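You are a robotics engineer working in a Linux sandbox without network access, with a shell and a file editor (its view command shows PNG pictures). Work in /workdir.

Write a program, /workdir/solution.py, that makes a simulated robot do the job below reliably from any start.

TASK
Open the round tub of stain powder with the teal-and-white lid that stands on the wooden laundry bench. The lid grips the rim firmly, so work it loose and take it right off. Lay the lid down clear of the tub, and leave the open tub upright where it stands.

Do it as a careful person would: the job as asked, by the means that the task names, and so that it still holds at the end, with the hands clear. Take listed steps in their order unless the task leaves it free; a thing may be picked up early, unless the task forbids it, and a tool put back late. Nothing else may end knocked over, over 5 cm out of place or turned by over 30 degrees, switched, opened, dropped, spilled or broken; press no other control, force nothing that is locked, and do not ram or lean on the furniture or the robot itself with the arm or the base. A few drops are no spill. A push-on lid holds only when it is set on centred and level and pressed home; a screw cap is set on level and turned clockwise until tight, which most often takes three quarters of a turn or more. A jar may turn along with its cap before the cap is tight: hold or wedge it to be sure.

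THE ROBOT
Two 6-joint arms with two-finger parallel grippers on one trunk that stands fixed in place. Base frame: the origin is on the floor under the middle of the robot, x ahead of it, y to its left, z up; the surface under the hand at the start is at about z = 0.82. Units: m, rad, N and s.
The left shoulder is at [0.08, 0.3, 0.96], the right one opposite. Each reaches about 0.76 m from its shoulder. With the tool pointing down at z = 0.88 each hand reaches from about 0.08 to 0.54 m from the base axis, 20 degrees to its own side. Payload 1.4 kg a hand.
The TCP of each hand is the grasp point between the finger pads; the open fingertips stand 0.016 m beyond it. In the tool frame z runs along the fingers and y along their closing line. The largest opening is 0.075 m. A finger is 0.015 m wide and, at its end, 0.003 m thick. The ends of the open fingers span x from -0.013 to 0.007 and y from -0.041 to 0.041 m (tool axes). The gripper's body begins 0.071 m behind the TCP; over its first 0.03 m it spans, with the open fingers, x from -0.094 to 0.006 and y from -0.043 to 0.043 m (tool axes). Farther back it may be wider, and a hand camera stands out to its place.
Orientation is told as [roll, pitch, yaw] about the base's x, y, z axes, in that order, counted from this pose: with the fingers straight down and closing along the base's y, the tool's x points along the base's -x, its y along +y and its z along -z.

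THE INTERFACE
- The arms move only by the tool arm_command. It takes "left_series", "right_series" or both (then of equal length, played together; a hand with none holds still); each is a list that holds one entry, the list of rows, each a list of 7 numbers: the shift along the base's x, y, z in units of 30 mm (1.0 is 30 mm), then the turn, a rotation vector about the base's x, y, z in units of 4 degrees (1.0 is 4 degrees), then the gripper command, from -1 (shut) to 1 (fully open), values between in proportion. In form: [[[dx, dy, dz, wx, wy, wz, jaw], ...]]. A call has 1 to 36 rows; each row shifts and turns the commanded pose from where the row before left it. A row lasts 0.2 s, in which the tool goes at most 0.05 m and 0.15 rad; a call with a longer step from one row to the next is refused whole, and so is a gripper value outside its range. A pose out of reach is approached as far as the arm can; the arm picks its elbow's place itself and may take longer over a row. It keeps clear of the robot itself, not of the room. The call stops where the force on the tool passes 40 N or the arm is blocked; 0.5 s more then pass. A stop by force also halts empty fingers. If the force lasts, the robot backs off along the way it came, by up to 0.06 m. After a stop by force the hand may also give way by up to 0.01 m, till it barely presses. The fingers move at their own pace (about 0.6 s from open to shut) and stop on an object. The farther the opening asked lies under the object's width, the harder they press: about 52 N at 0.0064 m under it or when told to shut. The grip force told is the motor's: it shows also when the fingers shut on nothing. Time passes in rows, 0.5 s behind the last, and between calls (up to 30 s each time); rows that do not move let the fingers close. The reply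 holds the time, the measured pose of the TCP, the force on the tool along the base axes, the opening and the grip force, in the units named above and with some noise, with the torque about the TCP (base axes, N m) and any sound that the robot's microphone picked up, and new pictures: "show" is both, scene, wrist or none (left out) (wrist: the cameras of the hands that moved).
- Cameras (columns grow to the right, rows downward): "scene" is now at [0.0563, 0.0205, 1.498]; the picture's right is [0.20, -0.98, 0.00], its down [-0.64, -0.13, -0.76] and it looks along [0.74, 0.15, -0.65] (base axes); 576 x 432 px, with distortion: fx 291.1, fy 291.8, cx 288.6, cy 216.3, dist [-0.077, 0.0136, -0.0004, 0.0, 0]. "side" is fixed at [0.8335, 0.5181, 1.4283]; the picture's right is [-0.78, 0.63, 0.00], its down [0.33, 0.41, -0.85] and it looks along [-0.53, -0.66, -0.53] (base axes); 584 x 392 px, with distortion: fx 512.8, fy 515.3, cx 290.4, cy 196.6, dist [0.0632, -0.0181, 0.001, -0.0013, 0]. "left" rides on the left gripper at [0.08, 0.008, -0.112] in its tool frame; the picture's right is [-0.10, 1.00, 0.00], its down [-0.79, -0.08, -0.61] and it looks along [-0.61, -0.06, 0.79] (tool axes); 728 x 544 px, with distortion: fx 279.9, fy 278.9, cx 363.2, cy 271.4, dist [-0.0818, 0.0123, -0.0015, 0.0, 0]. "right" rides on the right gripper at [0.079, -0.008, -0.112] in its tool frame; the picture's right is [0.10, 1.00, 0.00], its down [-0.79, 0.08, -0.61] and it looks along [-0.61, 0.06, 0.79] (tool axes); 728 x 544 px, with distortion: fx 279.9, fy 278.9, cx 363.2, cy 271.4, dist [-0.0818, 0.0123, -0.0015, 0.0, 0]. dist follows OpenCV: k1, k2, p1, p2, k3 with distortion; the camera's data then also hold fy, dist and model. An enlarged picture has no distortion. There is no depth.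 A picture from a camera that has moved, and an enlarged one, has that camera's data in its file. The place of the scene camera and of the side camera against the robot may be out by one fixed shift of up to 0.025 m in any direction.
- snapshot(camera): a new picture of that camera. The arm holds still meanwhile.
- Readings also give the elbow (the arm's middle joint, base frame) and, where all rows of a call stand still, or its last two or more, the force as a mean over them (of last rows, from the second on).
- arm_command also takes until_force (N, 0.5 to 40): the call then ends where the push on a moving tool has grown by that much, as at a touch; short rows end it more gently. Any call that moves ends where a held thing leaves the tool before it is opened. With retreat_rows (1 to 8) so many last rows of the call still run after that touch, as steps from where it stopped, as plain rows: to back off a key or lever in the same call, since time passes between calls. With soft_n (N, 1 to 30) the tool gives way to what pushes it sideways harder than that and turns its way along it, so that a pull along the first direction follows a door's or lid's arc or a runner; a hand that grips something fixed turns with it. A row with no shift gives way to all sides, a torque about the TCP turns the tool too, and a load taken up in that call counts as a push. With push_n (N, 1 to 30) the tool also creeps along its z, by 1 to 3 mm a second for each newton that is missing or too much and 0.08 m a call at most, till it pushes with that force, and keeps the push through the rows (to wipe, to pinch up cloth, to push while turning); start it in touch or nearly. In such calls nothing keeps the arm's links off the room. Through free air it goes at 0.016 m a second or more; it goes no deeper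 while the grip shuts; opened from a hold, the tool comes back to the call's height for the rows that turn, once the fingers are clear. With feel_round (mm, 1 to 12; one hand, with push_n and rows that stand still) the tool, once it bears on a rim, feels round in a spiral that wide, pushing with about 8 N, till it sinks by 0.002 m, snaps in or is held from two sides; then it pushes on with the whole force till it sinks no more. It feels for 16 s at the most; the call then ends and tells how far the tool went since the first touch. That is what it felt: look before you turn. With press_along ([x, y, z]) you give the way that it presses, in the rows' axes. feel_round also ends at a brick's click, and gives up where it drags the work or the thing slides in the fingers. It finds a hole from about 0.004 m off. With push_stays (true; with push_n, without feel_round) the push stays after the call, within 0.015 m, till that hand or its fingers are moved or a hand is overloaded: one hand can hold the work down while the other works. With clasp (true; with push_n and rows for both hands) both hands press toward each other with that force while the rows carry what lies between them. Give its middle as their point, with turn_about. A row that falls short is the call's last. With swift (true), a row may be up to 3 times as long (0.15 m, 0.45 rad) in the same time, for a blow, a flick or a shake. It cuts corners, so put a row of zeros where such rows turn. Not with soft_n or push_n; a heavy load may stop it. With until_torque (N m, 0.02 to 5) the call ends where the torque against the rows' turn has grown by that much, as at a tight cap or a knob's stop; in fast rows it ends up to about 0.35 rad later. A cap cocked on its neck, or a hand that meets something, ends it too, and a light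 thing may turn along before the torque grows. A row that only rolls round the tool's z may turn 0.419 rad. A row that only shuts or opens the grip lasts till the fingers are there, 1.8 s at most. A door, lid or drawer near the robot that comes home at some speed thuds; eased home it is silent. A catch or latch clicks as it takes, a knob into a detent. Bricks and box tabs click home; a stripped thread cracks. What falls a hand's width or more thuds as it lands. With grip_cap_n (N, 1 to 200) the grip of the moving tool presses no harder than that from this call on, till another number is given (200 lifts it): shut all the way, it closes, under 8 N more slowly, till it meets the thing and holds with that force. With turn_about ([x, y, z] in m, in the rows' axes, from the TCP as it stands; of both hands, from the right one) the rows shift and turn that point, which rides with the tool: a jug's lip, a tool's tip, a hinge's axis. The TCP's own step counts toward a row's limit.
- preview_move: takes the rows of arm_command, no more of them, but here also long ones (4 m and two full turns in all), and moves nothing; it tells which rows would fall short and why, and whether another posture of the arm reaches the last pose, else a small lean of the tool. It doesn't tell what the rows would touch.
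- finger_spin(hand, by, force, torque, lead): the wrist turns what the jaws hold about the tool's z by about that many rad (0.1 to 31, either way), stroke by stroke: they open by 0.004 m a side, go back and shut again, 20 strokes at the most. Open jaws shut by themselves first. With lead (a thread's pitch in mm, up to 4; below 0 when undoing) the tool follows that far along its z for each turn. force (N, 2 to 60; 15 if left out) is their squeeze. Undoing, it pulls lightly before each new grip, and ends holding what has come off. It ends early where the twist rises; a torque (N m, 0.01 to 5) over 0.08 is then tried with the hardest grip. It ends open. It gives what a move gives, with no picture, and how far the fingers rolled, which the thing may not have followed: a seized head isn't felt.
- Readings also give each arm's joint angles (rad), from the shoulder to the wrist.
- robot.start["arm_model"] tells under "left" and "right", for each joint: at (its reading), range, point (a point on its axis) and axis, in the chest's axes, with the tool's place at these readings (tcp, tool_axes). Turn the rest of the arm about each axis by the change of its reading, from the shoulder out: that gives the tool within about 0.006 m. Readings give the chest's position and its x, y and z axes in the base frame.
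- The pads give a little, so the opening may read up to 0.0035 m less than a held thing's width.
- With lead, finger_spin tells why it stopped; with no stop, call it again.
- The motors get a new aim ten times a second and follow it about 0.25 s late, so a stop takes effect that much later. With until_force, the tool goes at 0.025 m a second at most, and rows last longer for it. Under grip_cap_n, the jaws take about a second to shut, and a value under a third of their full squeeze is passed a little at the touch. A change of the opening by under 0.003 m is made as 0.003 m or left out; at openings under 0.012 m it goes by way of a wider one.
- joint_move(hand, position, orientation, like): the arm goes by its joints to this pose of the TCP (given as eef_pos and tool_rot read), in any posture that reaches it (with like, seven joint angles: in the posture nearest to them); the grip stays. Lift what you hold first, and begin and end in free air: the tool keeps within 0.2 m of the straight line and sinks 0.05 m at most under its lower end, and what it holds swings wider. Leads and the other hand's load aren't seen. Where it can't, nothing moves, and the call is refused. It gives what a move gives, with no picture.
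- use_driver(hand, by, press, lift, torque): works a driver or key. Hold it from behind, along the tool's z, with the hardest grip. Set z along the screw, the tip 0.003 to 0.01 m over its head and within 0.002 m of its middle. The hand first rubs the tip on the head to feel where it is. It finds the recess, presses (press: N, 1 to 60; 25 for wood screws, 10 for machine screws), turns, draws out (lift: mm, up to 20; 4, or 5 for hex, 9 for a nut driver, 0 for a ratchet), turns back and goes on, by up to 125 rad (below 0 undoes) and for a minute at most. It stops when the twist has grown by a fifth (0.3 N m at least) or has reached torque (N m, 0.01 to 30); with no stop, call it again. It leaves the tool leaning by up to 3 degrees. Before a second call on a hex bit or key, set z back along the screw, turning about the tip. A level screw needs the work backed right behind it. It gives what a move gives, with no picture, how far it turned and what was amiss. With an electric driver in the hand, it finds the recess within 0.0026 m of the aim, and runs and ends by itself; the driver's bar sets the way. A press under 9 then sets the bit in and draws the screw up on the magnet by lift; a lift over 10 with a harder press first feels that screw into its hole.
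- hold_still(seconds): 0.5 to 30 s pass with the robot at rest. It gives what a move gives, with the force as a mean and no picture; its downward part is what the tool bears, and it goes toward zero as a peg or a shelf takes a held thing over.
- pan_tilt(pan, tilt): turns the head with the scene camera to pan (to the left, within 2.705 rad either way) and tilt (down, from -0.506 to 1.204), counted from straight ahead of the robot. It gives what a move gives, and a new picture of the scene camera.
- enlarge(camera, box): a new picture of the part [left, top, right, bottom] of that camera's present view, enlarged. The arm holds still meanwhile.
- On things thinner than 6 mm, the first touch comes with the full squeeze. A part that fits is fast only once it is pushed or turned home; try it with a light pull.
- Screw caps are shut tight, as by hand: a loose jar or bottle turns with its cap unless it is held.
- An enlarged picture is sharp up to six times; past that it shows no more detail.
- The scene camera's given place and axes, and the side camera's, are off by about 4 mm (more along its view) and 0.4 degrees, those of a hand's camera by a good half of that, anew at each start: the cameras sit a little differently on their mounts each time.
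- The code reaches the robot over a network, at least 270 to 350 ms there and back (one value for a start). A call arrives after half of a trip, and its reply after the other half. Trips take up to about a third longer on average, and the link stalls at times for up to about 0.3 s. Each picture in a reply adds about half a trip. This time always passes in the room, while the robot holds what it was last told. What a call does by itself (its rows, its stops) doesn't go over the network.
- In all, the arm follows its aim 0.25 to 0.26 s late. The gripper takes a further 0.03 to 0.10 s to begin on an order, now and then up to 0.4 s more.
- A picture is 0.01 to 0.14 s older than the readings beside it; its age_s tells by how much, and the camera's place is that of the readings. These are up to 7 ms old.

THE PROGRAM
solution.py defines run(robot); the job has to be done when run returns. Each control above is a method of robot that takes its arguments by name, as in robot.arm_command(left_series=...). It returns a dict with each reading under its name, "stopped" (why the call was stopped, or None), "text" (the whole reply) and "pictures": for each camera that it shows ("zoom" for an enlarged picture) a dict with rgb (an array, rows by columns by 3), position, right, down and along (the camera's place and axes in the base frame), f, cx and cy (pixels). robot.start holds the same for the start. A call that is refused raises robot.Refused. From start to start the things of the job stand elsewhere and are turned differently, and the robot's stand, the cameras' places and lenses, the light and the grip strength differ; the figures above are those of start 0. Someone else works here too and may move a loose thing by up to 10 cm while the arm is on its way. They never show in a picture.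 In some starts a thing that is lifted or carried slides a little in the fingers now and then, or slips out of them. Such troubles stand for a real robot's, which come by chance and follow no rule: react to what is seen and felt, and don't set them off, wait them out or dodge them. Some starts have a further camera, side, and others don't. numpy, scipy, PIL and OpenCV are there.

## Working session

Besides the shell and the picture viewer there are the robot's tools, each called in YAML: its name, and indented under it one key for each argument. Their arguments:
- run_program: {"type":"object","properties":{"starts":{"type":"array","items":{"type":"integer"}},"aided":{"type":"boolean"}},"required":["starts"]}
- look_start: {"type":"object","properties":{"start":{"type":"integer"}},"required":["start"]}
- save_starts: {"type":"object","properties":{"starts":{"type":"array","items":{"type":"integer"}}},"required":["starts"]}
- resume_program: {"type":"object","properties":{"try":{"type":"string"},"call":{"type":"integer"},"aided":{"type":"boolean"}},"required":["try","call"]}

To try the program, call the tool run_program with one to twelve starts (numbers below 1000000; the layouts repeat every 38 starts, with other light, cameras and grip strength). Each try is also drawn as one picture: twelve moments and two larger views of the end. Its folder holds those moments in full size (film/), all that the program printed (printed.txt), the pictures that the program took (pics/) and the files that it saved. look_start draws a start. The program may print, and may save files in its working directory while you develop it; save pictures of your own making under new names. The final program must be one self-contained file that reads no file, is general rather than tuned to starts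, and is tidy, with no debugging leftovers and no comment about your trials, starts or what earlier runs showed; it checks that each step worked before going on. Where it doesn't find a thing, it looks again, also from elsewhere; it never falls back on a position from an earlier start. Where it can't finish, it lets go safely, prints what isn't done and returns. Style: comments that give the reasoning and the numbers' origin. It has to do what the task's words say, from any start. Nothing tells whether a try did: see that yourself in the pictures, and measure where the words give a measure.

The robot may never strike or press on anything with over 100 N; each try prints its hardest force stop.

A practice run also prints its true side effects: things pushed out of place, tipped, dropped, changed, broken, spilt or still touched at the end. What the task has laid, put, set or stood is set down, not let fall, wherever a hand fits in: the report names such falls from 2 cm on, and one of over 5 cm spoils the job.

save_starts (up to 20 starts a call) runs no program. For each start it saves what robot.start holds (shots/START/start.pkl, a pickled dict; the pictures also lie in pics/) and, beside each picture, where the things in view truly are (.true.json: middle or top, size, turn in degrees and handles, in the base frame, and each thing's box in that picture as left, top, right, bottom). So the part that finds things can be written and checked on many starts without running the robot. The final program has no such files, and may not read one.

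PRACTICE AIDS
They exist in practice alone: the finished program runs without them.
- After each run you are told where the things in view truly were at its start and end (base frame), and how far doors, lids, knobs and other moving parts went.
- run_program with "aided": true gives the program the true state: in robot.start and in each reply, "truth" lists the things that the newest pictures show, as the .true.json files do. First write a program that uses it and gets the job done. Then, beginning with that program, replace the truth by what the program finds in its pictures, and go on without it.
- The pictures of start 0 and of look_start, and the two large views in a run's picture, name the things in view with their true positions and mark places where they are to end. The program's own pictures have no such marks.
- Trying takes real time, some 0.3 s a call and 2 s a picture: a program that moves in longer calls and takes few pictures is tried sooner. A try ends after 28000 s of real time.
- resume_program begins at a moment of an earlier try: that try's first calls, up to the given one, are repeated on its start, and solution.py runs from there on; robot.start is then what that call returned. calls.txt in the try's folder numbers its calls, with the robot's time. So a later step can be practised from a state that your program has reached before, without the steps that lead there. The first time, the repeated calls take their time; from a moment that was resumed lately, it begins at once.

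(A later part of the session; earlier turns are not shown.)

View /workdir/my/m_scene.png

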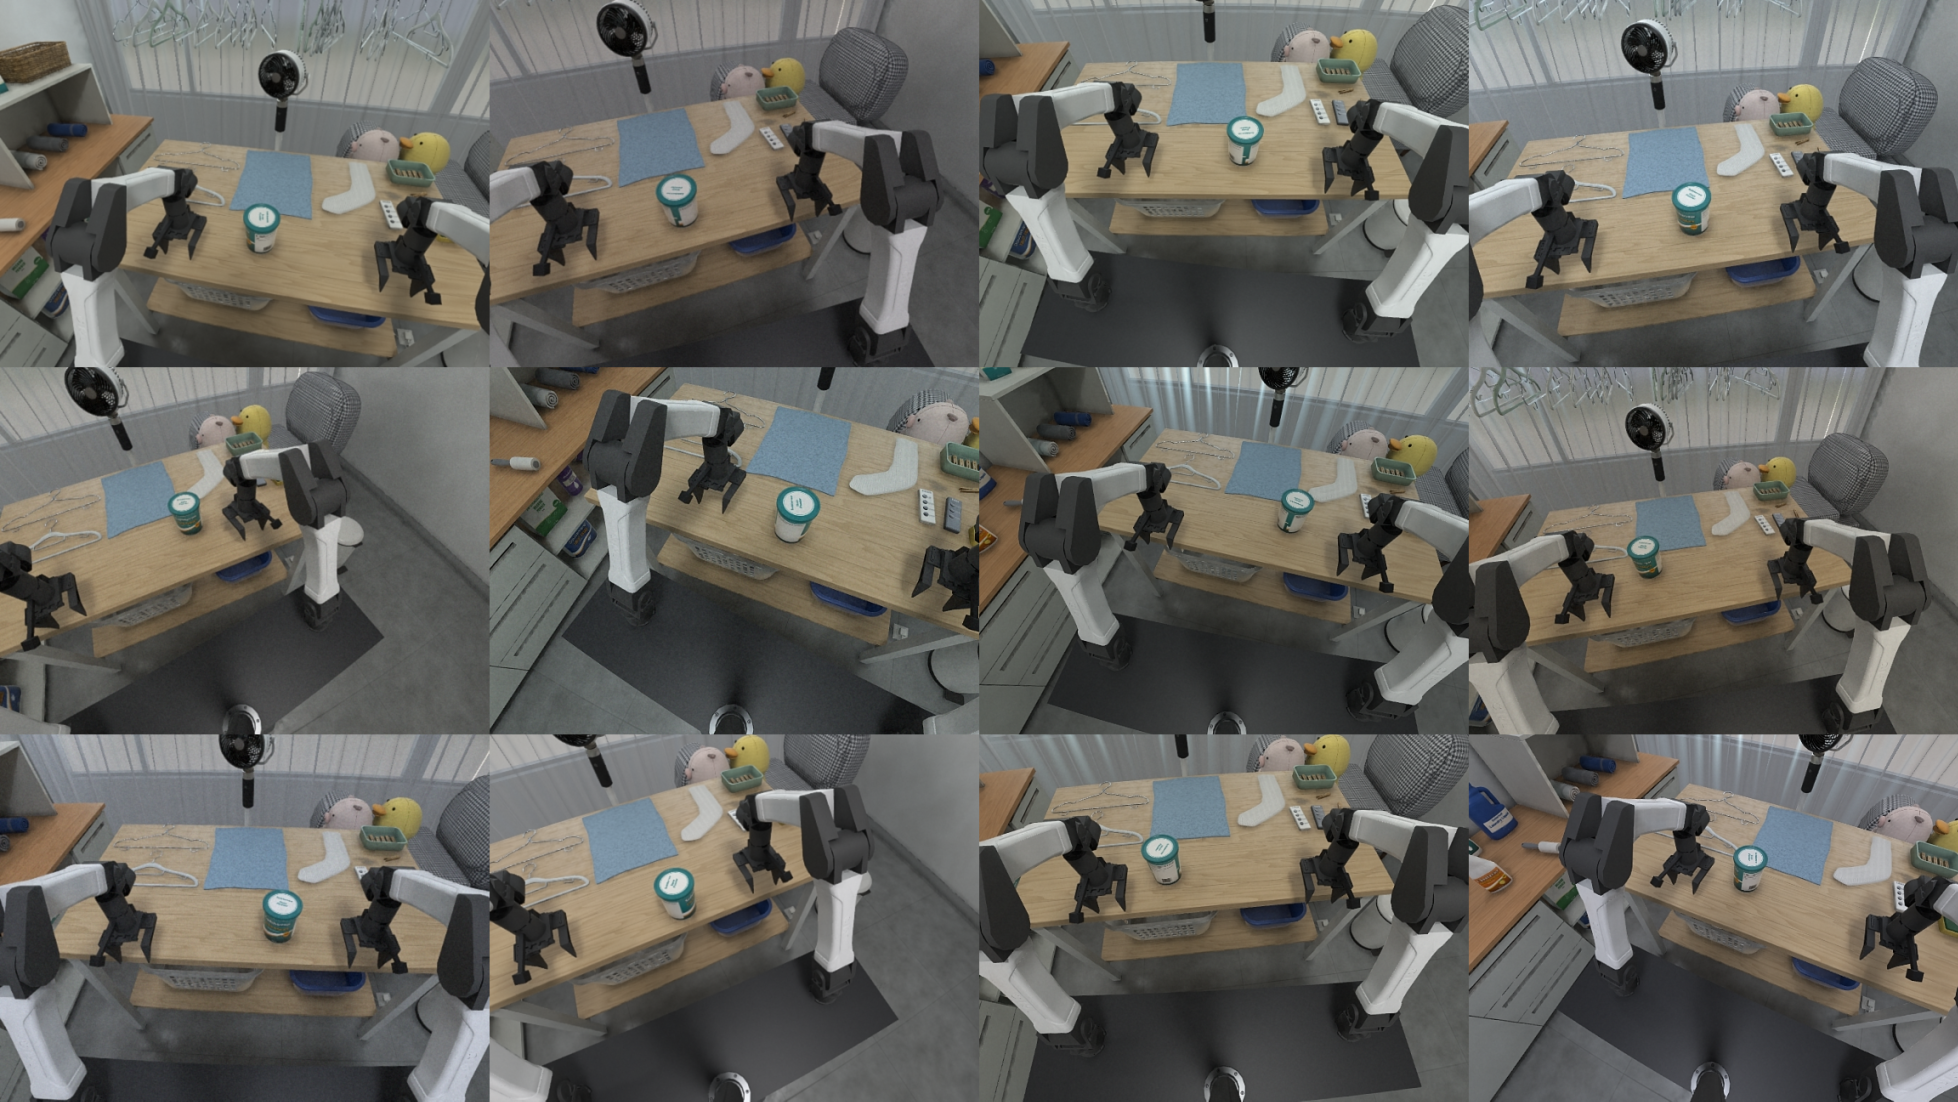

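View /workdir/my/m_side.png

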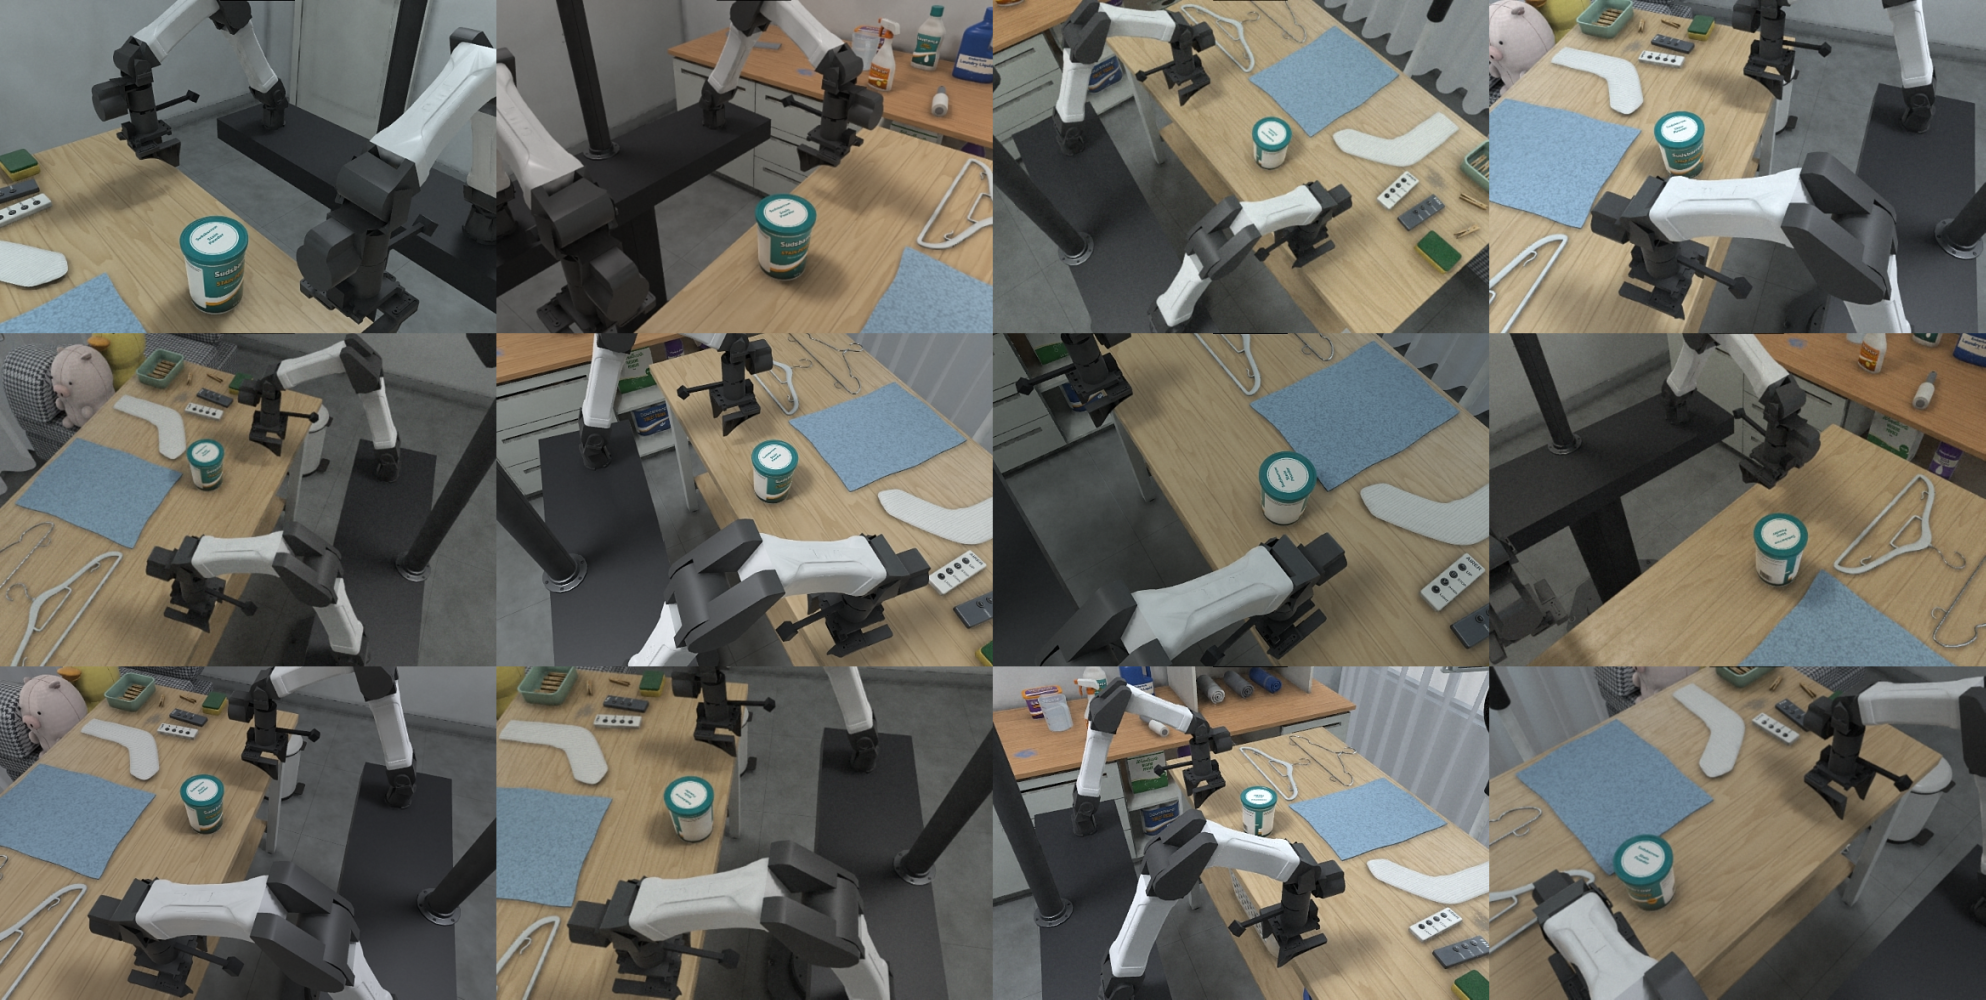

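```bash
cd /workdir && cat > solution.py <<'E'
import numpy as np
def run(robot):
    s=robot.start
    print(s.get('truth'))
    T={t['name']:t for t in s['truth']} if isinstance(s['truth'],list) else s['truth']
    c=np.array(T['stain powder tub']['centre'])
    for cam in ['scene','side','left','right']:
        p=s['pictures'][cam]
        d=c+[0,0,0.02]-p['position']
        z=d@p['along']
        x,y=d@p['right']/z,d@p['down']/z
        r2=x*x+y*y;k=1+p['dist'][0]*r2+p['dist'][1]*r2*r2
        u=p['cx']+p['f']*x*k;v=p['cy']+p['f']*y*k
        h=p['f']*0.1/z
        H,W=p['rgb'].shape[:2]
        box=[int(max(0,u-h)),int(max(0,v-h)),int(min(W,u+h)),int(min(H,v+h))]
        try:
            r=robot.enlarge(camera=cam,box=box)
            print(cam,box,r['text'],{k:(v if k!='rgb' else v.shape) for k,v in r['pictures']['zoom'].items()})
        except robot.Refused as e: print(e)
E
```

```text
(no output)
```

run_program:
  starts: [0]
  aided: true

```text
start 0: the program ran to its end; ended at 2 s after 4 calls; force stops 0; side effects: none; picture: runs/003_start0/film.png
truly, at the start (base frame, m): stain powder tub middle [0.527, 0.076, 0.883], turned -170.0 degrees; lid middle [0.527, 0.076, 0.944], turned -170.0 degrees; rack light button middle [0.691, -0.372, 0.836], slid to -0.0 (shut 0.0, open 0.002); rack down button middle [0.716, -0.37, 0.836], slid to -0.0 (shut 0.0, open 0.002); drying rack remote middle [0.732, -0.377, 0.827], turned -85.0 degrees; plastic hanger middle [0.762, 0.438, 0.823], turned -89.0 degrees; rack stop button middle [0.741, -0.368, 0.836], slid to -0.0 (shut 0.0, open 0.002); fan swing button middle [0.718, -0.453, 0.836], slid to -0.0 (shut 0.0, open 0.002); fan remote middle [0.733, -0.462, 0.827], turned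 -94.0 degrees; rack up button middle [0.766, -0.366, 0.836], slid to -0.0 (shut 0.0, open 0.002); fan speed button middle [0.743, -0.455, 0.836], slid to -0.0 (shut 0.0, open 0.002); sponge middle [0.674, -0.562, 0.836]
truly, at the end (base frame, m): stain powder tub middle [0.527, 0.076, 0.883], turned -170.0 degrees; lid middle [0.527, 0.076, 0.944], turned -170.0 degrees; rack light button middle [0.691, -0.372, 0.836], slid to -0.0 (shut 0.0, open 0.002); rack down button middle [0.716, -0.37, 0.836], slid to -0.0 (shut 0.0, open 0.002); drying rack remote middle [0.732, -0.377, 0.827], turned -85.0 degrees; plastic hanger middle [0.762, 0.438, 0.823], turned -89.0 degrees; rack stop button middle [0.741, -0.368, 0.836], slid to -0.0 (shut 0.0, open 0.002); fan swing button middle [0.718, -0.453, 0.836], slid to -0.0 (shut 0.0, open 0.002); fan remote middle [0.733, -0.462, 0.827], turned -94.0 degrees; rack up button middle [0.766, -0.366, 0.836], slid to -0.0 (shut 0.0, open 0.002); fan speed button middle [0.743, -0.455, 0.836], slid to -0.0 (shut 0.0, open 0.002); sponge middle [0.674, -0.562, 0.836]
truly, parts that move: rack light button slides from 0 (shut) to 2 (open) mm: -0 at the start, -0 to -0 on the way, -0 at the end; rack down button slides from 0 (shut) to 2 (open) mm: -0 at the start, -0 to -0 on the way, -0 at the end; rack stop button slides from 0 (shut) to 2 (open) mm: -0 at the start, -0 to -0 on the way, -0 at the end; fan swing button slides from 0 (shut) to 2 (open) mm: -0 at the start, -0 to -0 on the way, -0 at the end; rack up button slides from 0 (shut) to 2 (open) mm: -0 at the start, -0 to -0 on the way, -0 at the end; fan speed button slides from 0 (shut) to 2 (open) mm: -0 at the start, -0 to -0 on the way, -0 at the end
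', 'centre': [0.762, 0.438, 0.823], 'size': [0.409, 0.006, 0.215], 'yaw': -89.0, 'tilt': 90, 'foot_top_z': [0.82, 0.826]}, {'name': 'rack stop button', 'centre': [0.741, -0.368, 0.836], 'handles': [[0.741, -0.368, 0.837]], 'moves': 'slides', 'axis': [0.0, 0.0, -1.0], 'now': -0.0, 'shut_open': [0.0, 0.002]}, {'name': 'fan swing button', 'centre': [0.718, -0.453, 0.836], 'handles': [[0.718, -0.453, 0.837]], 'moves': 'slides', 'axis': [0.0, 0.0, -1.0], 'now': -0.0, 'shut_open': [0.0, 0.002]}, {'name': 'fan remote', 'centre': [0.733, -0.462, 0.827], 'size': [0.046, 0.135, 0.015], 'yaw': -94.0, 'tilt': 0, 'foot_top_z': [0.82, 0.835]}, {'name': 'rack up button', 'centre': [0.766, -0.366, 0.836], 'handles': [[0.766, -0.366, 0.837]], 'moves': 'slides', 'axis': [0.0, 0.0, -1.0], 'now': -0.0, 'shut_open': [0.0, 0.002]}, {'name': 'fan speed button', 'centre': [0.743, -0.455, 0.836], 'handles': [[0.743, -0.455, 0.837]], 'moves': 'slides', 'axis': [0.0, 0.0, -1.0], 'now': -0.0, 'shut_open': [0.0, 0.002]}, {'name': 'sponge', 'centre': [0.674, -0.562, 0.836], 'corners': [[0.707, -0.605, 0.823], [0.701, -0.516, 0.823], [0.641, -0.52, 0.823], [0.647, -0.609, 0.849]], 'top_z': 0.852}]
scene [264, 232, 342, 310] 5.52 times; it has an f, cx and cy of its own {'position': array([0.0563, 0.0205, 1.498 ]), 'right': array([ 0.1965, -0.9805,  0.    ]), 'down': array([-0.64  , -0.1283, -0.7576]), 'along': array([ 0.7428,  0.1489, -0.6528]), 'f': 1606.9, 'cx': 207.5, 'cy': -86.4, 'age_s': 0.044, 'rgb': (435, 576, 3)}
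side [192, 240, 332, 380] 2.84 times; it has an f, cx and cy of its own {'position': array([0.8335, 0.5181, 1.4283]), 'right': array([-0.7776,  0.6287,  0.    ]), 'down': array([ 0.3325,  0.4112, -0.8487]), 'along': array([-0.5336, -0.66  , -0.5288]), 'f': 1456.1, 'cx': 372.0, 'cy': -122.3, 'age_s': 0.038, 'rgb': (391, 584, 3)}
left [0, 289, 249, 544] 1.80 times; it has an f, cx and cy of its own {'position': array([0.3189, 0.3055, 0.9972]), 'right': array([ 0.1083,  0.9941, -0.006 ]), 'down': array([ 0.7859, -0.0819,  0.6129]), 'along': array([ 0.6088, -0.0711, -0.7901]), 'f': 504.1, 'cx': 777.6, 'cy': -32.5, 'age_s': 0.015, 'rgb': (543, 728, 3)}
right [627, 289, 728, 537] 1.86 times; it has an f, cx and cy of its own {'position': array([ 0.3192, -0.3086,  0.9958]), 'right': array([-0.0964,  0.9953,  0.0062]), 'down': array([0.7811, 0.0719, 0.6202]), 'along': array([ 0.6168,  0.0646, -0.7844]), 'f': 520.8, 'cx': -75.5, 'cy': -36.4, 'age_s': 0.03, 'rgb': (543, 728, 3)}
```

```bash
cd /workdir && ls -R runs/003_start0; cat runs/003_start0/calls.txt; head -c 600 runs/003_start0/printed.txt
```

```text
runs/003_start0:
calls.txt
film
film.png
pics
printed.txt
solution.py

runs/003_start0/film:
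00_0s.png
01_0s.png
02_0s.png
03_0s.png
04_0s.png
05_0s.png
06_2s.png
07_2s.png
08_2s.png
09_2s.png
10_2s.png
11_2s.png

runs/003_start0/pics:
000_left.json
000_left.png
000_right.json
000_right.png
000_scene.json
000_scene.png
000_side.json
000_side.png
001_zoom.json
001_zoom.png
002_zoom.json
002_zoom.png
003_zoom.json
003_zoom.png
004_zoom.json
004_zoom.png
1 0.2 s enlarge
2 0.7 s enlarge
3 1.2 s enlarge
4 1.7 s enlarge
[{'name': 'stain powder tub', 'centre': [0.527, 0.076, 0.883], 'size': [0.104, 0.104, 0.125], 'yaw': -170.0, 'tilt': 0, 'foot_top_z': [0.82, 0.945]}, {'name': 'lid', 'centre': [0.527, 0.076, 0.944], 'size': [0.112, 0.112, 0.01], 'yaw': -170.0, 'tilt': 0, 'foot_top_z': [0.939, 0.949]}, {'name': 'rack light button', 'centre': [0.691, -0.372, 0.836], 'handles': [[0.691, -0.372, 0.837]], 'moves': 'slides', 'axis': [0.0, 0.0, -1.0], 'now': -0.0, 'shut_open': [0.0, 0.002]}, {'name': 'rack down button', 'centre': [0.716, -0.37, 0.836], 'handles': [[0.716, -0.37, 0.837]], 'moves': 'slides', 'axis': [0
```

View /workdir/runs/003_start0/pics/002_zoom.png

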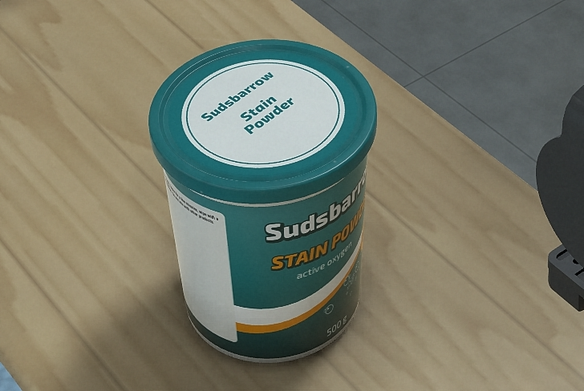

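View /workdir/runs/003_start0/pics/001_zoom.png

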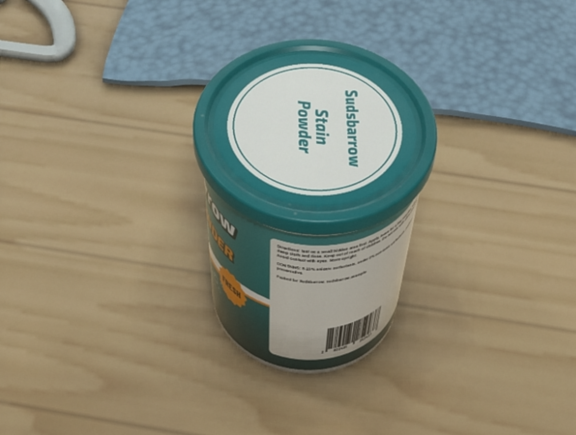

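View /workdir/runs/003_start0/pics/003_zoom.png

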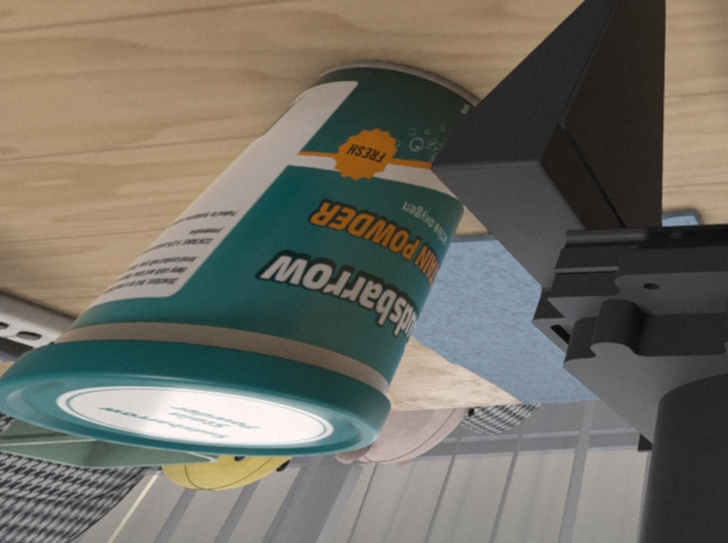

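```bash
cd /workdir && cat > lib.py <<'E'
import numpy as np, cv2
from scipy.spatial.transform import Rotation as Rot
DOWN=np.diag([-1.,1.,-1.])
UP=np.array([0,0,1.])
def unit(v):
    v=np.asarray(v,float); return v/np.linalg.norm(v)
def rv(v): return Rot.from_rotvec(np.asarray(v,float)).as_matrix()
def logR(R): return Rot.from_matrix(R).as_rotvec()
def rpy2R(r): return Rot.from_euler('xyz',r).as_matrix()@DOWN
def R2rpy(R): return Rot.from_matrix(R@DOWN).as_euler('xyz')
def frame(z,y):
    z=unit(z); y=np.asarray(y,float); y=unit(y-z*(y@z)); return np.column_stack([np.cross(y,z),y,z])
def project(p,X):
    d=np.asarray(X,float)-p['position']
    z=d@p['along']; x=d@p['right']/z; y=d@p['down']/z
    if 'dist' in p:
        k1,k2,p1,p2,k3=p['dist']; r2=x*x+y*y; k=1+k1*r2+k2*r2*r2+k3*r2**3
        x,y=x*k+2*p1*x*y+p2*(r2+2*x*x), y*k+p1*(r2+2*y*y)+2*p2*x*y
    return np.stack([p['cx']+p['f']*x,p['cy']+p.get('fy',p['f'])*y],-1)
def rays(p,uv):
    uv=np.asarray(uv,float)
    xd=(uv[...,0]-p['cx'])/p['f']; yd=(uv[...,1]-p['cy'])/p.get('fy',p['f'])
    x,y=xd.copy(),yd.copy()
    if 'dist' in p:
        k1,k2,p1,p2,k3=p['dist']
        for _ in range(12):
            r2=x*x+y*y;k=1+k1*r2+k2*r2*r2+k3*r2**3
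            x,y=(xd-2*p1*x*y-p2*(r2+2*x*x))/k,(yd-p1*(r2+2*y*y)-2*p2*x*y)/k
    return x[...,None]*p['right']+y[...,None]*p['down']+p['along']
class Kin:
    def __init__(s,start,hand):
        m=start['arm_model'][hand]; c=np.array(start['chest position'])
        s.idx=[0,1,3,4,5,6]
        s.at=np.array(m['at'])[s.idx]; s.rng=np.array(m['range'])[s.idx]
        s.pt=np.array(m['point'])[s.idx]+c; s.ax=np.array([unit(m['axis'][i]) for i in s.idx])
        s.tcp=np.array(m['tcp'])+c; s.R=Rot.from_matrix(np.array(m['tool_axes']).T).as_matrix()
    def fk(s,q,full=False):
        R=np.eye(3);t=np.zeros(3);P=[];A=[]
        for i in range(6):
            P.append(R@s.pt[i]+t);A.append(R@s.ax[i])
            Ri=rv(s.ax[i]*(q[i]-s.at[i])); t=t+R@(s.pt[i]-Ri@s.pt[i]); R=R@Ri
        p=R@s.tcp+t
        if full:
            P=np.array(P);A=np.array(A)
            return p,R@s.R,np.vstack([np.cross(A,p-P).T,A.T]),P
        return p,R@s.R
    def ik(s,p,R,q0=None,it=80):
        q=np.array(s.at if q0 is None else q0,float)
        w=np.array([1,1,1,.2,.2,.2])
        for _ in range(it):
            pp,RR,J,_P=s.fk(q,True)
            e=np.r_[p-pp,logR(R@RR.T)]*w
            if np.linalg.norm(e)<1e-5:break
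            J=J*w[:,None]
            dq=J.T@np.linalg.solve(J@J.T+1e-4*np.eye(6),e)
            dq*=min(1,0.4/max(1e-9,np.abs(dq).max()))
            q=np.clip(q+dq,s.rng[:,0],s.rng[:,1])
        return q,np.linalg.norm(e)
E
cat > meas.py <<'E'
from lib import *
import json
for n,c in [('002',[0.527,0.076]),('001',[0.527,0.076])]:
    p=json.load(open(f'runs/003_start0/pics/{n}_zoom.json')); p={k:(np.array(v) if isinstance(v,list) else v) for k,v in p.items()}
    im=cv2.imread(f'runs/003_start0/pics/{n}_zoom.png')
    im=cv2.resize(im,None,fx=2,fy=2,interpolation=cv2.INTER_CUBIC)
    a=np.linspace(0,2*np.pi,90)
    for r,z,col in [(0.056,0.949,(0,0,255)),(0.056,0.939,(0,255,255)),(0.05,0.82,(255,0,255)),(0.05,0.93,(0,255,0))]:
        X=np.c_[c[0]+r*np.cos(a),c[1]+r*np.sin(a),np.full(90,z)]
        for u in project(p,X): cv2.circle(im,tuple(np.round(u*2+.5).astype(int)),1,col,-1)
    cv2.imwrite(f'my/meas{n}.png',im[:,200:900])
cv2.imwrite('my/meas.png',np.hstack([cv2.imread('my/meas002.png')[:780],cv2.imread('my/meas001.png')[:780]]))
E
python3 meas.py
```

```text
(no output)
```

View /workdir/my/meas.png

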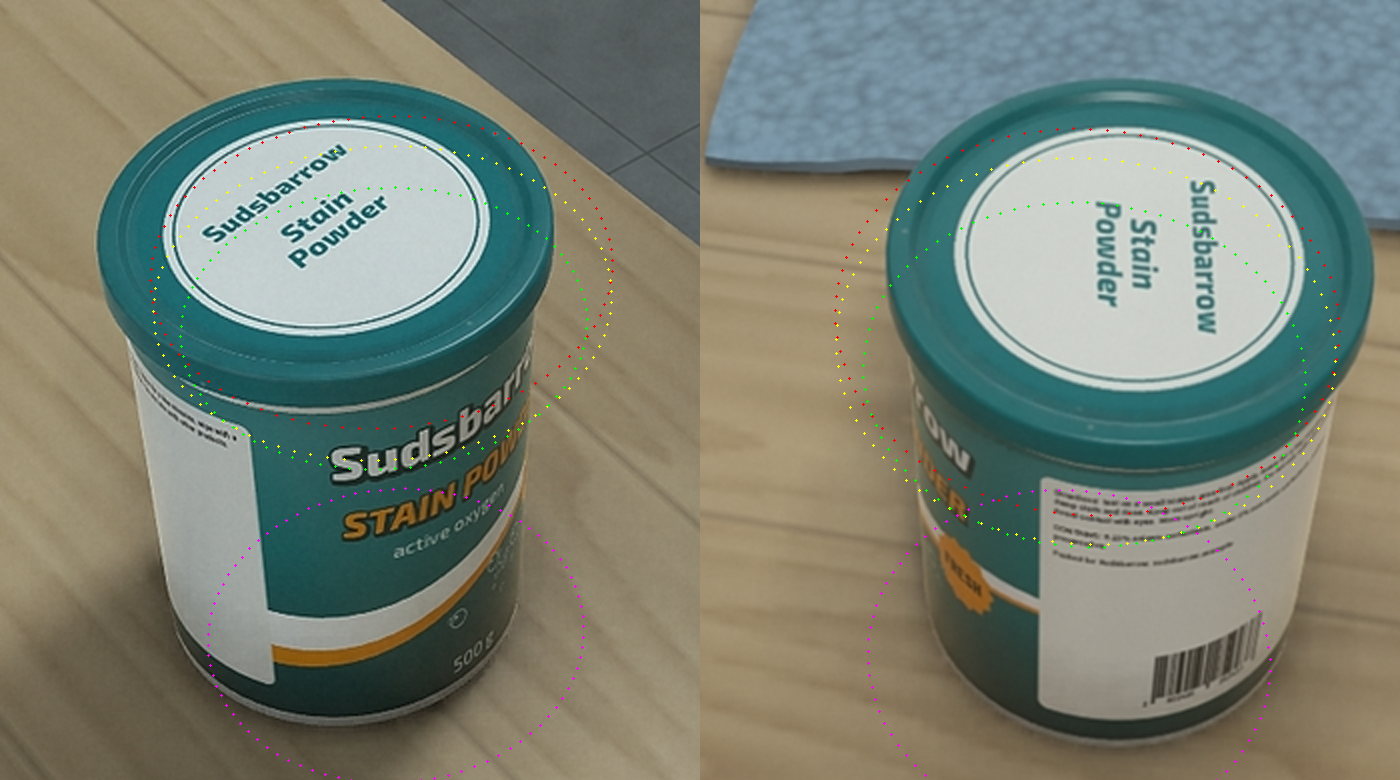

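```bash
cd /workdir && cat > arm.py <<'E'
class Rig:
    def __init__(s,robot):
        s.robot=robot; s.r=robot.start
        s.cmd={h:s.pose(h) for h in('left','right')}
        s.jaw={h:1.0 for h in s.cmd}
        s.kin={h:Kin(robot.start,h) for h in s.cmd} if 'arm_model' in robot.start else None
    def pose(s,h): return np.array(s.r[h+'_eef_pos'],float),rpy2R(s.r[h+'_tool_rot'])
    def q(s,h): return np.array(s.r[h+'_joint angles'])[[0,1,3,4,5,6]]
    def go(s,left=None,right=None,v=0.03,w=0.12,n=None,hold=0,tag='',**kw):
        T={h:t for h,t in(('left',left),('right',right)) if t is not None}
        N=1;D={}
        for h,(p,R,j) in T.items():
            p0,R0=s.cmd[h]
            p=p0 if p is None else np.asarray(p,float); R=R0 if R is None else R; j=s.jaw[h] if j is None else j
            D[h]=(p-p0,logR(R@R0.T),j,p,R)
            N=max(N,int(np.ceil(max(np.linalg.norm(p-p0)/v,np.linalg.norm(D[h][1])/w))))
        N=n or N
        rows={h:[[*(d[0]/N/0.03),*(np.degrees(d[1])/N/4),d[2]]]*N+[[0]*6+[d[2]]]*hold for h,d in D.items()}
        for i in range(0,N+hold,36):
            s.r=s.robot.arm_command(**{h+'_series':[[[float(x) for x in r] for r in rows[h][i:i+36]]] for h in rows},**kw)
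            if s.r['stopped']: print('STOPPED',s.r['stopped']);break
        for h,d in D.items(): s.cmd[h]=(d[3],d[4]); s.jaw[h]=d[2]
        s.log(tag,list(T))
        return s.r
    def log(s,tag,hands=('left','right')):
        r=s.r
        for h in hands:
            p,R=s.pose(h)
            print(f"{tag:10s} t{r['t']:.1f} {h[0]} p{np.round(p,4)} e{np.round((p-s.cmd[h][0])*1e3,1)} eR{np.round(np.degrees(logR(R@s.cmd[h][1].T)),1)} F{r[h+'_contact_force']} T{r[h+'_wrist_torque']} gap{r[h+'_finger_gap']} g{r[h+'_grasp_force']}")
        for t in r.get('truth') or []:
            if t['name'] in('lid','stain powder tub'): print('      ',t['name'][-3:],t['centre'],'yaw',t['yaw'],'tilt',t['tilt'],t['foot_top_z'])
        for l in r['text'].split('\n'):
            if 'sound' in l or 'hear' in l: print('      ',l)
def truth(r,name):
    for t in r.get('truth') or []:
        if t['name']==name: return t
def zoom(robot,r,cam,X,half):
    p=robot.start['pictures'][cam] if cam in('scene','side') else r['pictures'][cam]
    u,v=project(p,X); h=p['f']*half/((X-p['position'])@p['along']); H,W=p['rgb'].shape[:2]
    return robot.enlarge(camera=cam,box=[int(max(0,u-h*4/3)),int(max(0,v-h)),int(min(W,u+h*4/3)),int(min(H,v+h))])
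E
cat > mk.sh <<'E'
#!/bin/bash
cat lib.py arm.py $1 > solution.py
E
chmod +x mk.sh
cat > e1.py <<'E'
def run(robot):
    g=Rig(robot)
    for i in range(3): g.go(right=(None,None,1),n=2,tag='zero')
    print(g.r['text'])
    p0,R0=g.cmd['right']
    g.go(right=([0.45,-0.2,0.95],DOWN,-1),tag='up')
    g.go(right=(None,None,None),n=3,tag='zero')
    for d in ([0.01,0,0],[0.01,0,0],[-0.01,0,0],[-0.01,0,0],[0,0.01,0],[0,0.01,0],[0,-0.01,0],[0,-0.01,0],[0,0,0.01],[0,0,0.01],[0,0,-0.01],[0,0,-0.01]):
        g.go(right=(g.cmd['right'][0]+d,None,None),n=2,tag='step')
    g.go(right=([0.45,-0.2,0.86],DOWN,-1),tag='down')
    for i in range(12):
        g.go(right=(g.cmd['right'][0]+[0,0,-0.004],None,None),n=1,hold=2,tag='press')
        print(g.r['right_joint angles'])
        if g.r['stopped']:break
    zoom(robot,g.r,'scene',np.array([0.45,-0.2,0.88]),0.12)
    zoom(robot,g.r,'side',np.array([0.45,-0.2,0.88]),0.12)
    g.go(right=([0.45,-0.2,0.95],DOWN,1),tag='up')
    d=unit([0.47,0.376,0])
    c=np.array([0.527,0.076,0.944])
    R=frame(d,[0,0,1.])
    for R in (frame(d,UP),frame(d,-UP)):
        q,e=g.kin['right'].ik(c-d*0.12,R); print(q,e)
    R=frame(d,UP)
    g.go(right=(c-d*0.14+[0,0,0.03],R,1),tag='horiz',show='both')
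    print(g.r['text'])
    g.go(right=(c-d*0.09,R,0),tag='horiz',show='both')
    for dd in ([0,0,0.005],[0,0,0.005],[0,0,0.005],[0,0,-0.005],[0,0,-0.005],[0,0,-0.005]):
        g.go(right=(g.cmd['right'][0]+dd,None,None),n=2,tag='step')
    zoom(robot,g.r,'scene',c-d*0.1,0.12)
    zoom(robot,g.r,'side',c-d*0.1,0.12)
E
./mk.sh e1.py; python3 -c "
import pickle
from lib import *
s=pickle.load(open('shots/0/start.pkl','rb'))
for h,sg in (('right',1),('left',-1)):
  k=Kin(s,h)
  for c in ([0.527,0.076*sg],[0.43,-0.16*sg],[0.63,0.16*sg],[0.43,0.16*sg],[0.63,-0.16*sg]):
    c=np.r_[c,0.944]
    for az in (0,30,45,60,90):
      d=np.array([np.cos(np.radians(az)),sg*np.sin(np.radians(az)),0])
      print(h,c,az,[ (np.round(q,2).tolist(),round(e,3)) for q,e in (k.ik(c-d*0.07,frame(d,y)) for y in(UP,-UP))])
  break
"
```

```text
right [0.527 0.076 0.944] 0 [([0.96, 0.73, 2.09, -1.25, 2.53, 1.57], np.float64(0.0)), ([1.07, 0.9, 1.7, -1.03, 2.64, -1.57], np.float64(0.0))]
right [0.527 0.076 0.944] 30 [([0.66, 0.64, 2.3, -1.37, 1.71, 1.57], np.float64(0.0)), ([0.89, 0.68, 2.2, -1.31, 1.94, -1.57], np.float64(0.0))]
right [0.527 0.076 0.944] 45 [([0.49, 0.67, 2.23, -1.32, 1.28, 1.57], np.float64(0.0)), ([0.73, 0.64, 2.3, -1.37, 1.51, -1.57], np.float64(0.0))]
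right [0.527 0.076 0.944] 60 [([0.37, 0.75, 2.04, -1.22, 0.89, 1.57], np.float64(0.0)), ([0.56, 0.65, 2.27, -1.35, 1.08, -1.57], np.float64(0.0))]
right [0.527 0.076 0.944] 90 [([0.27, 1.06, 1.37, -0.86, 0.27, 1.57], np.float64(0.0)), ([0.32, 0.82, 1.88, -1.13, 0.32, -1.57], np.float64(0.0))]
right [ 0.43  -0.16   0.944] 0 [([0.62, 0.45, 3.05, -1.54, 2.2, 1.57], np.float64(0.119)), ([0.94, 0.46, 2.87, -1.54, 2.51, -1.57], np.float64(0.052))]
right [ 0.43  -0.16   0.944] 30 [([-0.09, 0.43, 3.05, -1.54, 0.96, 1.57], np.float64(0.102)), ([0.4, 0.47, 3.05, -1.54, 1.44, -1.57], np.float64(0.128))]
right [ 0.43  -0.16   0.944] 45 [([-0.24, 0.47, 2.81, -1.54, 0.54, 1.57], np.float64(0.039)), ([0.02, 0.44, 3.05, -1.54, 0.8, -1.58], np.float64(0.114))]
right [ 0.43  -0.16   0.944] 60 [([-0.29, 0.54, 2.55, -1.52, 0.23, 1.57], np.float64(0.0)), ([-0.2, 0.44, 2.91, -1.54, 0.32, -1.58], np.float64(0.062))]
right [ 0.43  -0.16   0.944] 90 [([-0.23, 1.34, 0.32, 1.54, 0.17, -1.23], np.float64(0.286)), ([-0.22, 0.55, 1.89, 1.54, 0.03, -2.06], np.float64(0.391))]
right [0.63  0.16  0.944] 0 [([0.89, 1.07, 1.35, -0.84, 2.47, 1.57], np.float64(0.0)), ([0.99, 1.46, 0.54, -0.42, 2.56, -1.57], np.float64(0.0))]
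right [0.63  0.16  0.944] 30 [([0.66, 0.94, 1.62, -0.99, 1.71, 1.57], np.float64(0.0)), ([0.84, 1.0, 1.49, -0.92, 1.88, -1.57], np.float64(0.0))]
right [0.63  0.16  0.944] 45 [([0.54, 0.98, 1.53, -0.94, 1.33, 1.57], np.float64(0.0)), ([0.72, 0.94, 1.61, -0.99, 1.5, -1.57], np.float64(0.0))]
right [0.63  0.16  0.944] 60 [([0.44, 1.1, 1.27, -0.81, 0.97, 1.57], np.float64(0.0)), ([0.59, 0.96, 1.58, -0.97, 1.11, -1.57], np.float64(0.0))]
right [0.63  0.16  0.944] 90 [([0.35, 1.45, 0.54, -0.41, 0.39, 1.56], np.float64(0.039)), ([0.4, 1.22, 1.02, -0.67, 0.4, -1.57], np.float64(0.0))]
right [0.43  0.16  0.944] 0 [([1.26, 0.8, 1.93, -1.16, 2.83, 1.57], np.float64(0.0)), ([1.31, 1.03, 1.43, -0.89, 2.88, -1.57], np.float64(0.0))]
right [0.43  0.16  0.944] 30 [([1.02, 0.63, 2.31, -1.38, 2.07, 1.57], np.float64(0.0)), ([1.21, 0.73, 2.08, -1.24, 2.26, -1.57], np.float64(0.0))]
right [0.43  0.16  0.944] 45 [([0.84, 0.62, 2.34, -1.39, 1.63, 1.57], np.float64(0.0)), ([1.08, 0.65, 2.27, -1.35, 1.87, -1.57], np.float64(0.0))]
right [0.43  0.16  0.944] 60 [([0.68, 0.66, 2.24, -1.33, 1.2, 1.57], np.float64(0.0)), ([0.91, 0.62, 2.34, -1.39, 1.44, -1.57], np.float64(0.0))]
right [0.43  0.16  0.944] 90 [([0.5, 0.88, 1.75, -1.06, 0.5, 1.57], np.float64(0.0)), ([0.6, 0.71, 2.13, -1.27, 0.6, -1.57], np.float64(0.0))]
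right [ 0.63  -0.16   0.944] 0 [([0.28, 0.62, 2.36, -1.4, 1.85, 1.57], np.float64(0.0)), ([0.5, 0.68, 2.2, -1.31, 2.07, -1.57], np.float64(0.0))]
right [ 0.63  -0.16   0.944] 30 [([-0.04, 0.69, 2.17, -1.29, 1.01, 1.57], np.float64(0.0)), ([0.17, 0.62, 2.35, -1.4, 1.22, -1.57], np.float64(0.0))]
right [ 0.63  -0.16   0.944] 45 [([-0.13, 0.8, 1.92, -1.15, 0.65, 1.57], np.float64(0.0)), ([0.01, 0.66, 2.24, -1.34, 0.8, -1.57], np.float64(0.0))]
right [ 0.63  -0.16   0.944] 60 [([-0.18, 0.96, 1.59, -0.97, 0.35, 1.57], np.float64(0.0)), ([-0.1, 0.75, 2.03, -1.22, 0.42, -1.57], np.float64(0.0))]
right [ 0.63  -0.16   0.944] 90 [([-0.16, 1.66, 0.03, 0.31, 0.03, 1.13], np.float64(0.042)), ([-0.16, 1.18, 0.73, 1.54, 0.03, -2.06], np.float64(0.286))]
```

run_program:
  starts: [0]
  aided: true

```text
start 0: the program ran to its end; ended at 57 s after 43 calls; force stops 0; side effects: none; picture: runs/004_start0/film.png
truly, at the start (base frame, m): stain powder tub middle [0.527, 0.076, 0.883], turned -170.0 degrees; lid middle [0.527, 0.076, 0.944], turned -170.0 degrees; rack light button middle [0.691, -0.372, 0.836], slid to -0.0 (shut 0.0, open 0.002); rack down button middle [0.716, -0.37, 0.836], slid to -0.0 (shut 0.0, open 0.002); drying rack remote middle [0.732, -0.377, 0.827], turned -85.0 degrees; plastic hanger middle [0.762, 0.438, 0.823], turned -89.0 degrees; rack stop button middle [0.741, -0.368, 0.836], slid to -0.0 (shut 0.0, open 0.002); fan swing button middle [0.718, -0.453, 0.836], slid to -0.0 (shut 0.0, open 0.002); fan remote middle [0.733, -0.462, 0.827], turned -94.0 degrees; rack up button middle [0.766, -0.366, 0.836], slid to -0.0 (shut 0.0, open 0.002); fan speed button middle [0.743, -0.455, 0.836], slid to -0.0 (shut 0.0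, open 0.002); sponge middle [0.674, -0.562, 0.836]
truly, at the end (base frame, m): stain powder tub middle [0.527, 0.076, 0.883], turned -170.0 degrees; lid middle [0.527, 0.076, 0.944], turned -170.0 degrees; plastic hanger middle [0.762, 0.438, 0.823], turned -89.0 degrees; hand towel middle [0.859, 0.062, 0.823], its own corners [[0.648, 0.211, 0.824], [0.658, -0.09, 0.823], [1.061, -0.08, 0.824], [1.05, 0.221, 0.824]], 100% lying open
truly, parts that move: rack light button slides from 0 (shut) to 2 (open) mm: -0 at the start, -0 to -0 on the way, -0 at the end; rack down button slides from 0 (shut) to 2 (open) mm: -0 at the start, -0 to -0 on the way, -0 at the end; rack stop button slides from 0 (shut) to 2 (open) mm: -0 at the start, -0 to -0 on the way, -0 at the end; fan swing button slides from 0 (shut) to 2 (open) mm: -0 at the start, -0 to -0 on the way, -0 at the end; rack up button slides from 0 (shut) to 2 (open) mm: -0 at the start, -0 to -0 on the way, -0 at the end; fan speed button slides from 0 (shut) to 2 (open) mm: -0 at the start, -0 to -0 on the way, -0 at the end
0.075
left_grasp_force: 0.1
left_joint angles: [0.005, 0.466, 0.0, 1.628, 1.045, 1.564, -0.005]
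left_elbow: [0.1988, 0.2991, 1.196]
right_eef_pos: [0.4181, -0.0103, 0.977]
right_tool_rot: [1.573, -0.005, -0.892]
right_contact_force: [0.4, -0.9, 0.7]
right_wrist_torque: [-0.01, -0.02, 0.1]
right_finger_gap: 0.0747
right_grasp_force: 0.0
right_joint angles: [0.532, 0.377, 0.0, 2.571, -1.379, 1.426, 1.566]
right_elbow: [0.161, -0.2399, 1.205]
right joints allow a turn about the tool's z of: [0.349, -3.491]
chest position: [0.0, -0.0, 0.96]
chest axes: [[1.0, 0.0, 0.0], [0.0, 1.0, 0.0], [0.0, 0.0, 1.0]]
head pan, tilt: [0.197, 0.71]
horiz      t48.3 r p[0.4535 0.0184 0.9442] e[-3.2 -1.4  0.2] eR[-0.1  0.1  0.1] F[-0.5, -1.8, 3.3] T[-0.07, 0.01, 0.03] gap0.0377 g0.1
       tub [0.527, 0.076, 0.883] yaw -170.0 tilt 0 [0.82, 0.945]
       lid [0.527, 0.076, 0.944] yaw -170.0 tilt 0 [0.939, 0.949]
step       t49.8 r p[0.4541 0.0185 0.9423] e[-2.6 -1.3 -6.7] eR[-0.5  0.6  0.1] F[-0.7, -0.6, -2.9] T[0.02, -0.06, 0.02] gap0.0377 g0.1
       tub [0.527, 0.076, 0.883] yaw -170.0 tilt 0 [0.82, 0.945]
       lid [0.527, 0.076, 0.944] yaw -170.0 tilt 0 [0.939, 0.949]
step       t51.1 r p[0.4544 0.0192 0.9477] e[-2.3 -0.6 -6.3] eR[-0.5  0.6  0.1] F[0.8, -1.1, -4.1] T[0.03, -0.11, 0.05] gap0.0377 g0.1
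       tub [0.527, 0.076, 0.883] yaw -170.0 tilt 0 [0.82, 0.945]
       lid [0.527, 0.076, 0.944] yaw -170.0 tilt 0 [0.939, 0.949]
step       t52.3 r p[0.4544 0.0194 0.9545] e[-2.3 -0.4 -4.5] eR[-0.3  0.4  0.1] F[1.3, 0.3, -3.7] T[0.02, -0.06, 0.02] gap0.0377 g0.0
       tub [0.527, 0.076, 0.883] yaw -170.0 tilt 0 [0.82, 0.945]
       lid [0.527, 0.076, 0.944] yaw -170.0 tilt 0 [0.939, 0.949]
step       t53.5 r p[0.4545 0.0192 0.9546] e[-2.2 -0.6  0.6] eR[-0.2  0.3  0.1] F[-1.5, -1.4, 1.5] T[-0.02, -0.02, -0.01] gap0.0377 g0.0
       tub [0.527, 0.076, 0.883] yaw -170.0 tilt 0 [0.82, 0.945]
       lid [0.527, 0.076, 0.944] yaw -170.0 tilt 0 [0.939, 0.949]
step       t54.8 r p[0.4547 0.0191 0.9484] e[-2.  -0.7 -0.6] eR[-0.4  0.4  0.1] F[-2.4, -1.8, 2.6] T[-0.03, 0.08, 0.0] gap0.0377 g0.1
       tub [0.527, 0.076, 0.883] yaw -170.0 tilt 0 [0.82, 0.945]
       lid [0.527, 0.076, 0.944] yaw -170.0 tilt 0 [0.939, 0.949]
step       t56.0 r p[0.454  0.0193 0.9446] e[-2.7 -0.5  0.6] eR[-0.3  0.4  0.1] F[-0.3, -0.6, 1.3] T[-0.05, 0.06, 0.01] gap0.0377 g0.1
       tub [0.527, 0.076, 0.883] yaw -170.0 tilt 0 [0.82, 0.945]
       lid [0.527, 0.076, 0.944] yaw -170.0 tilt 0 [0.939, 0.949]
```

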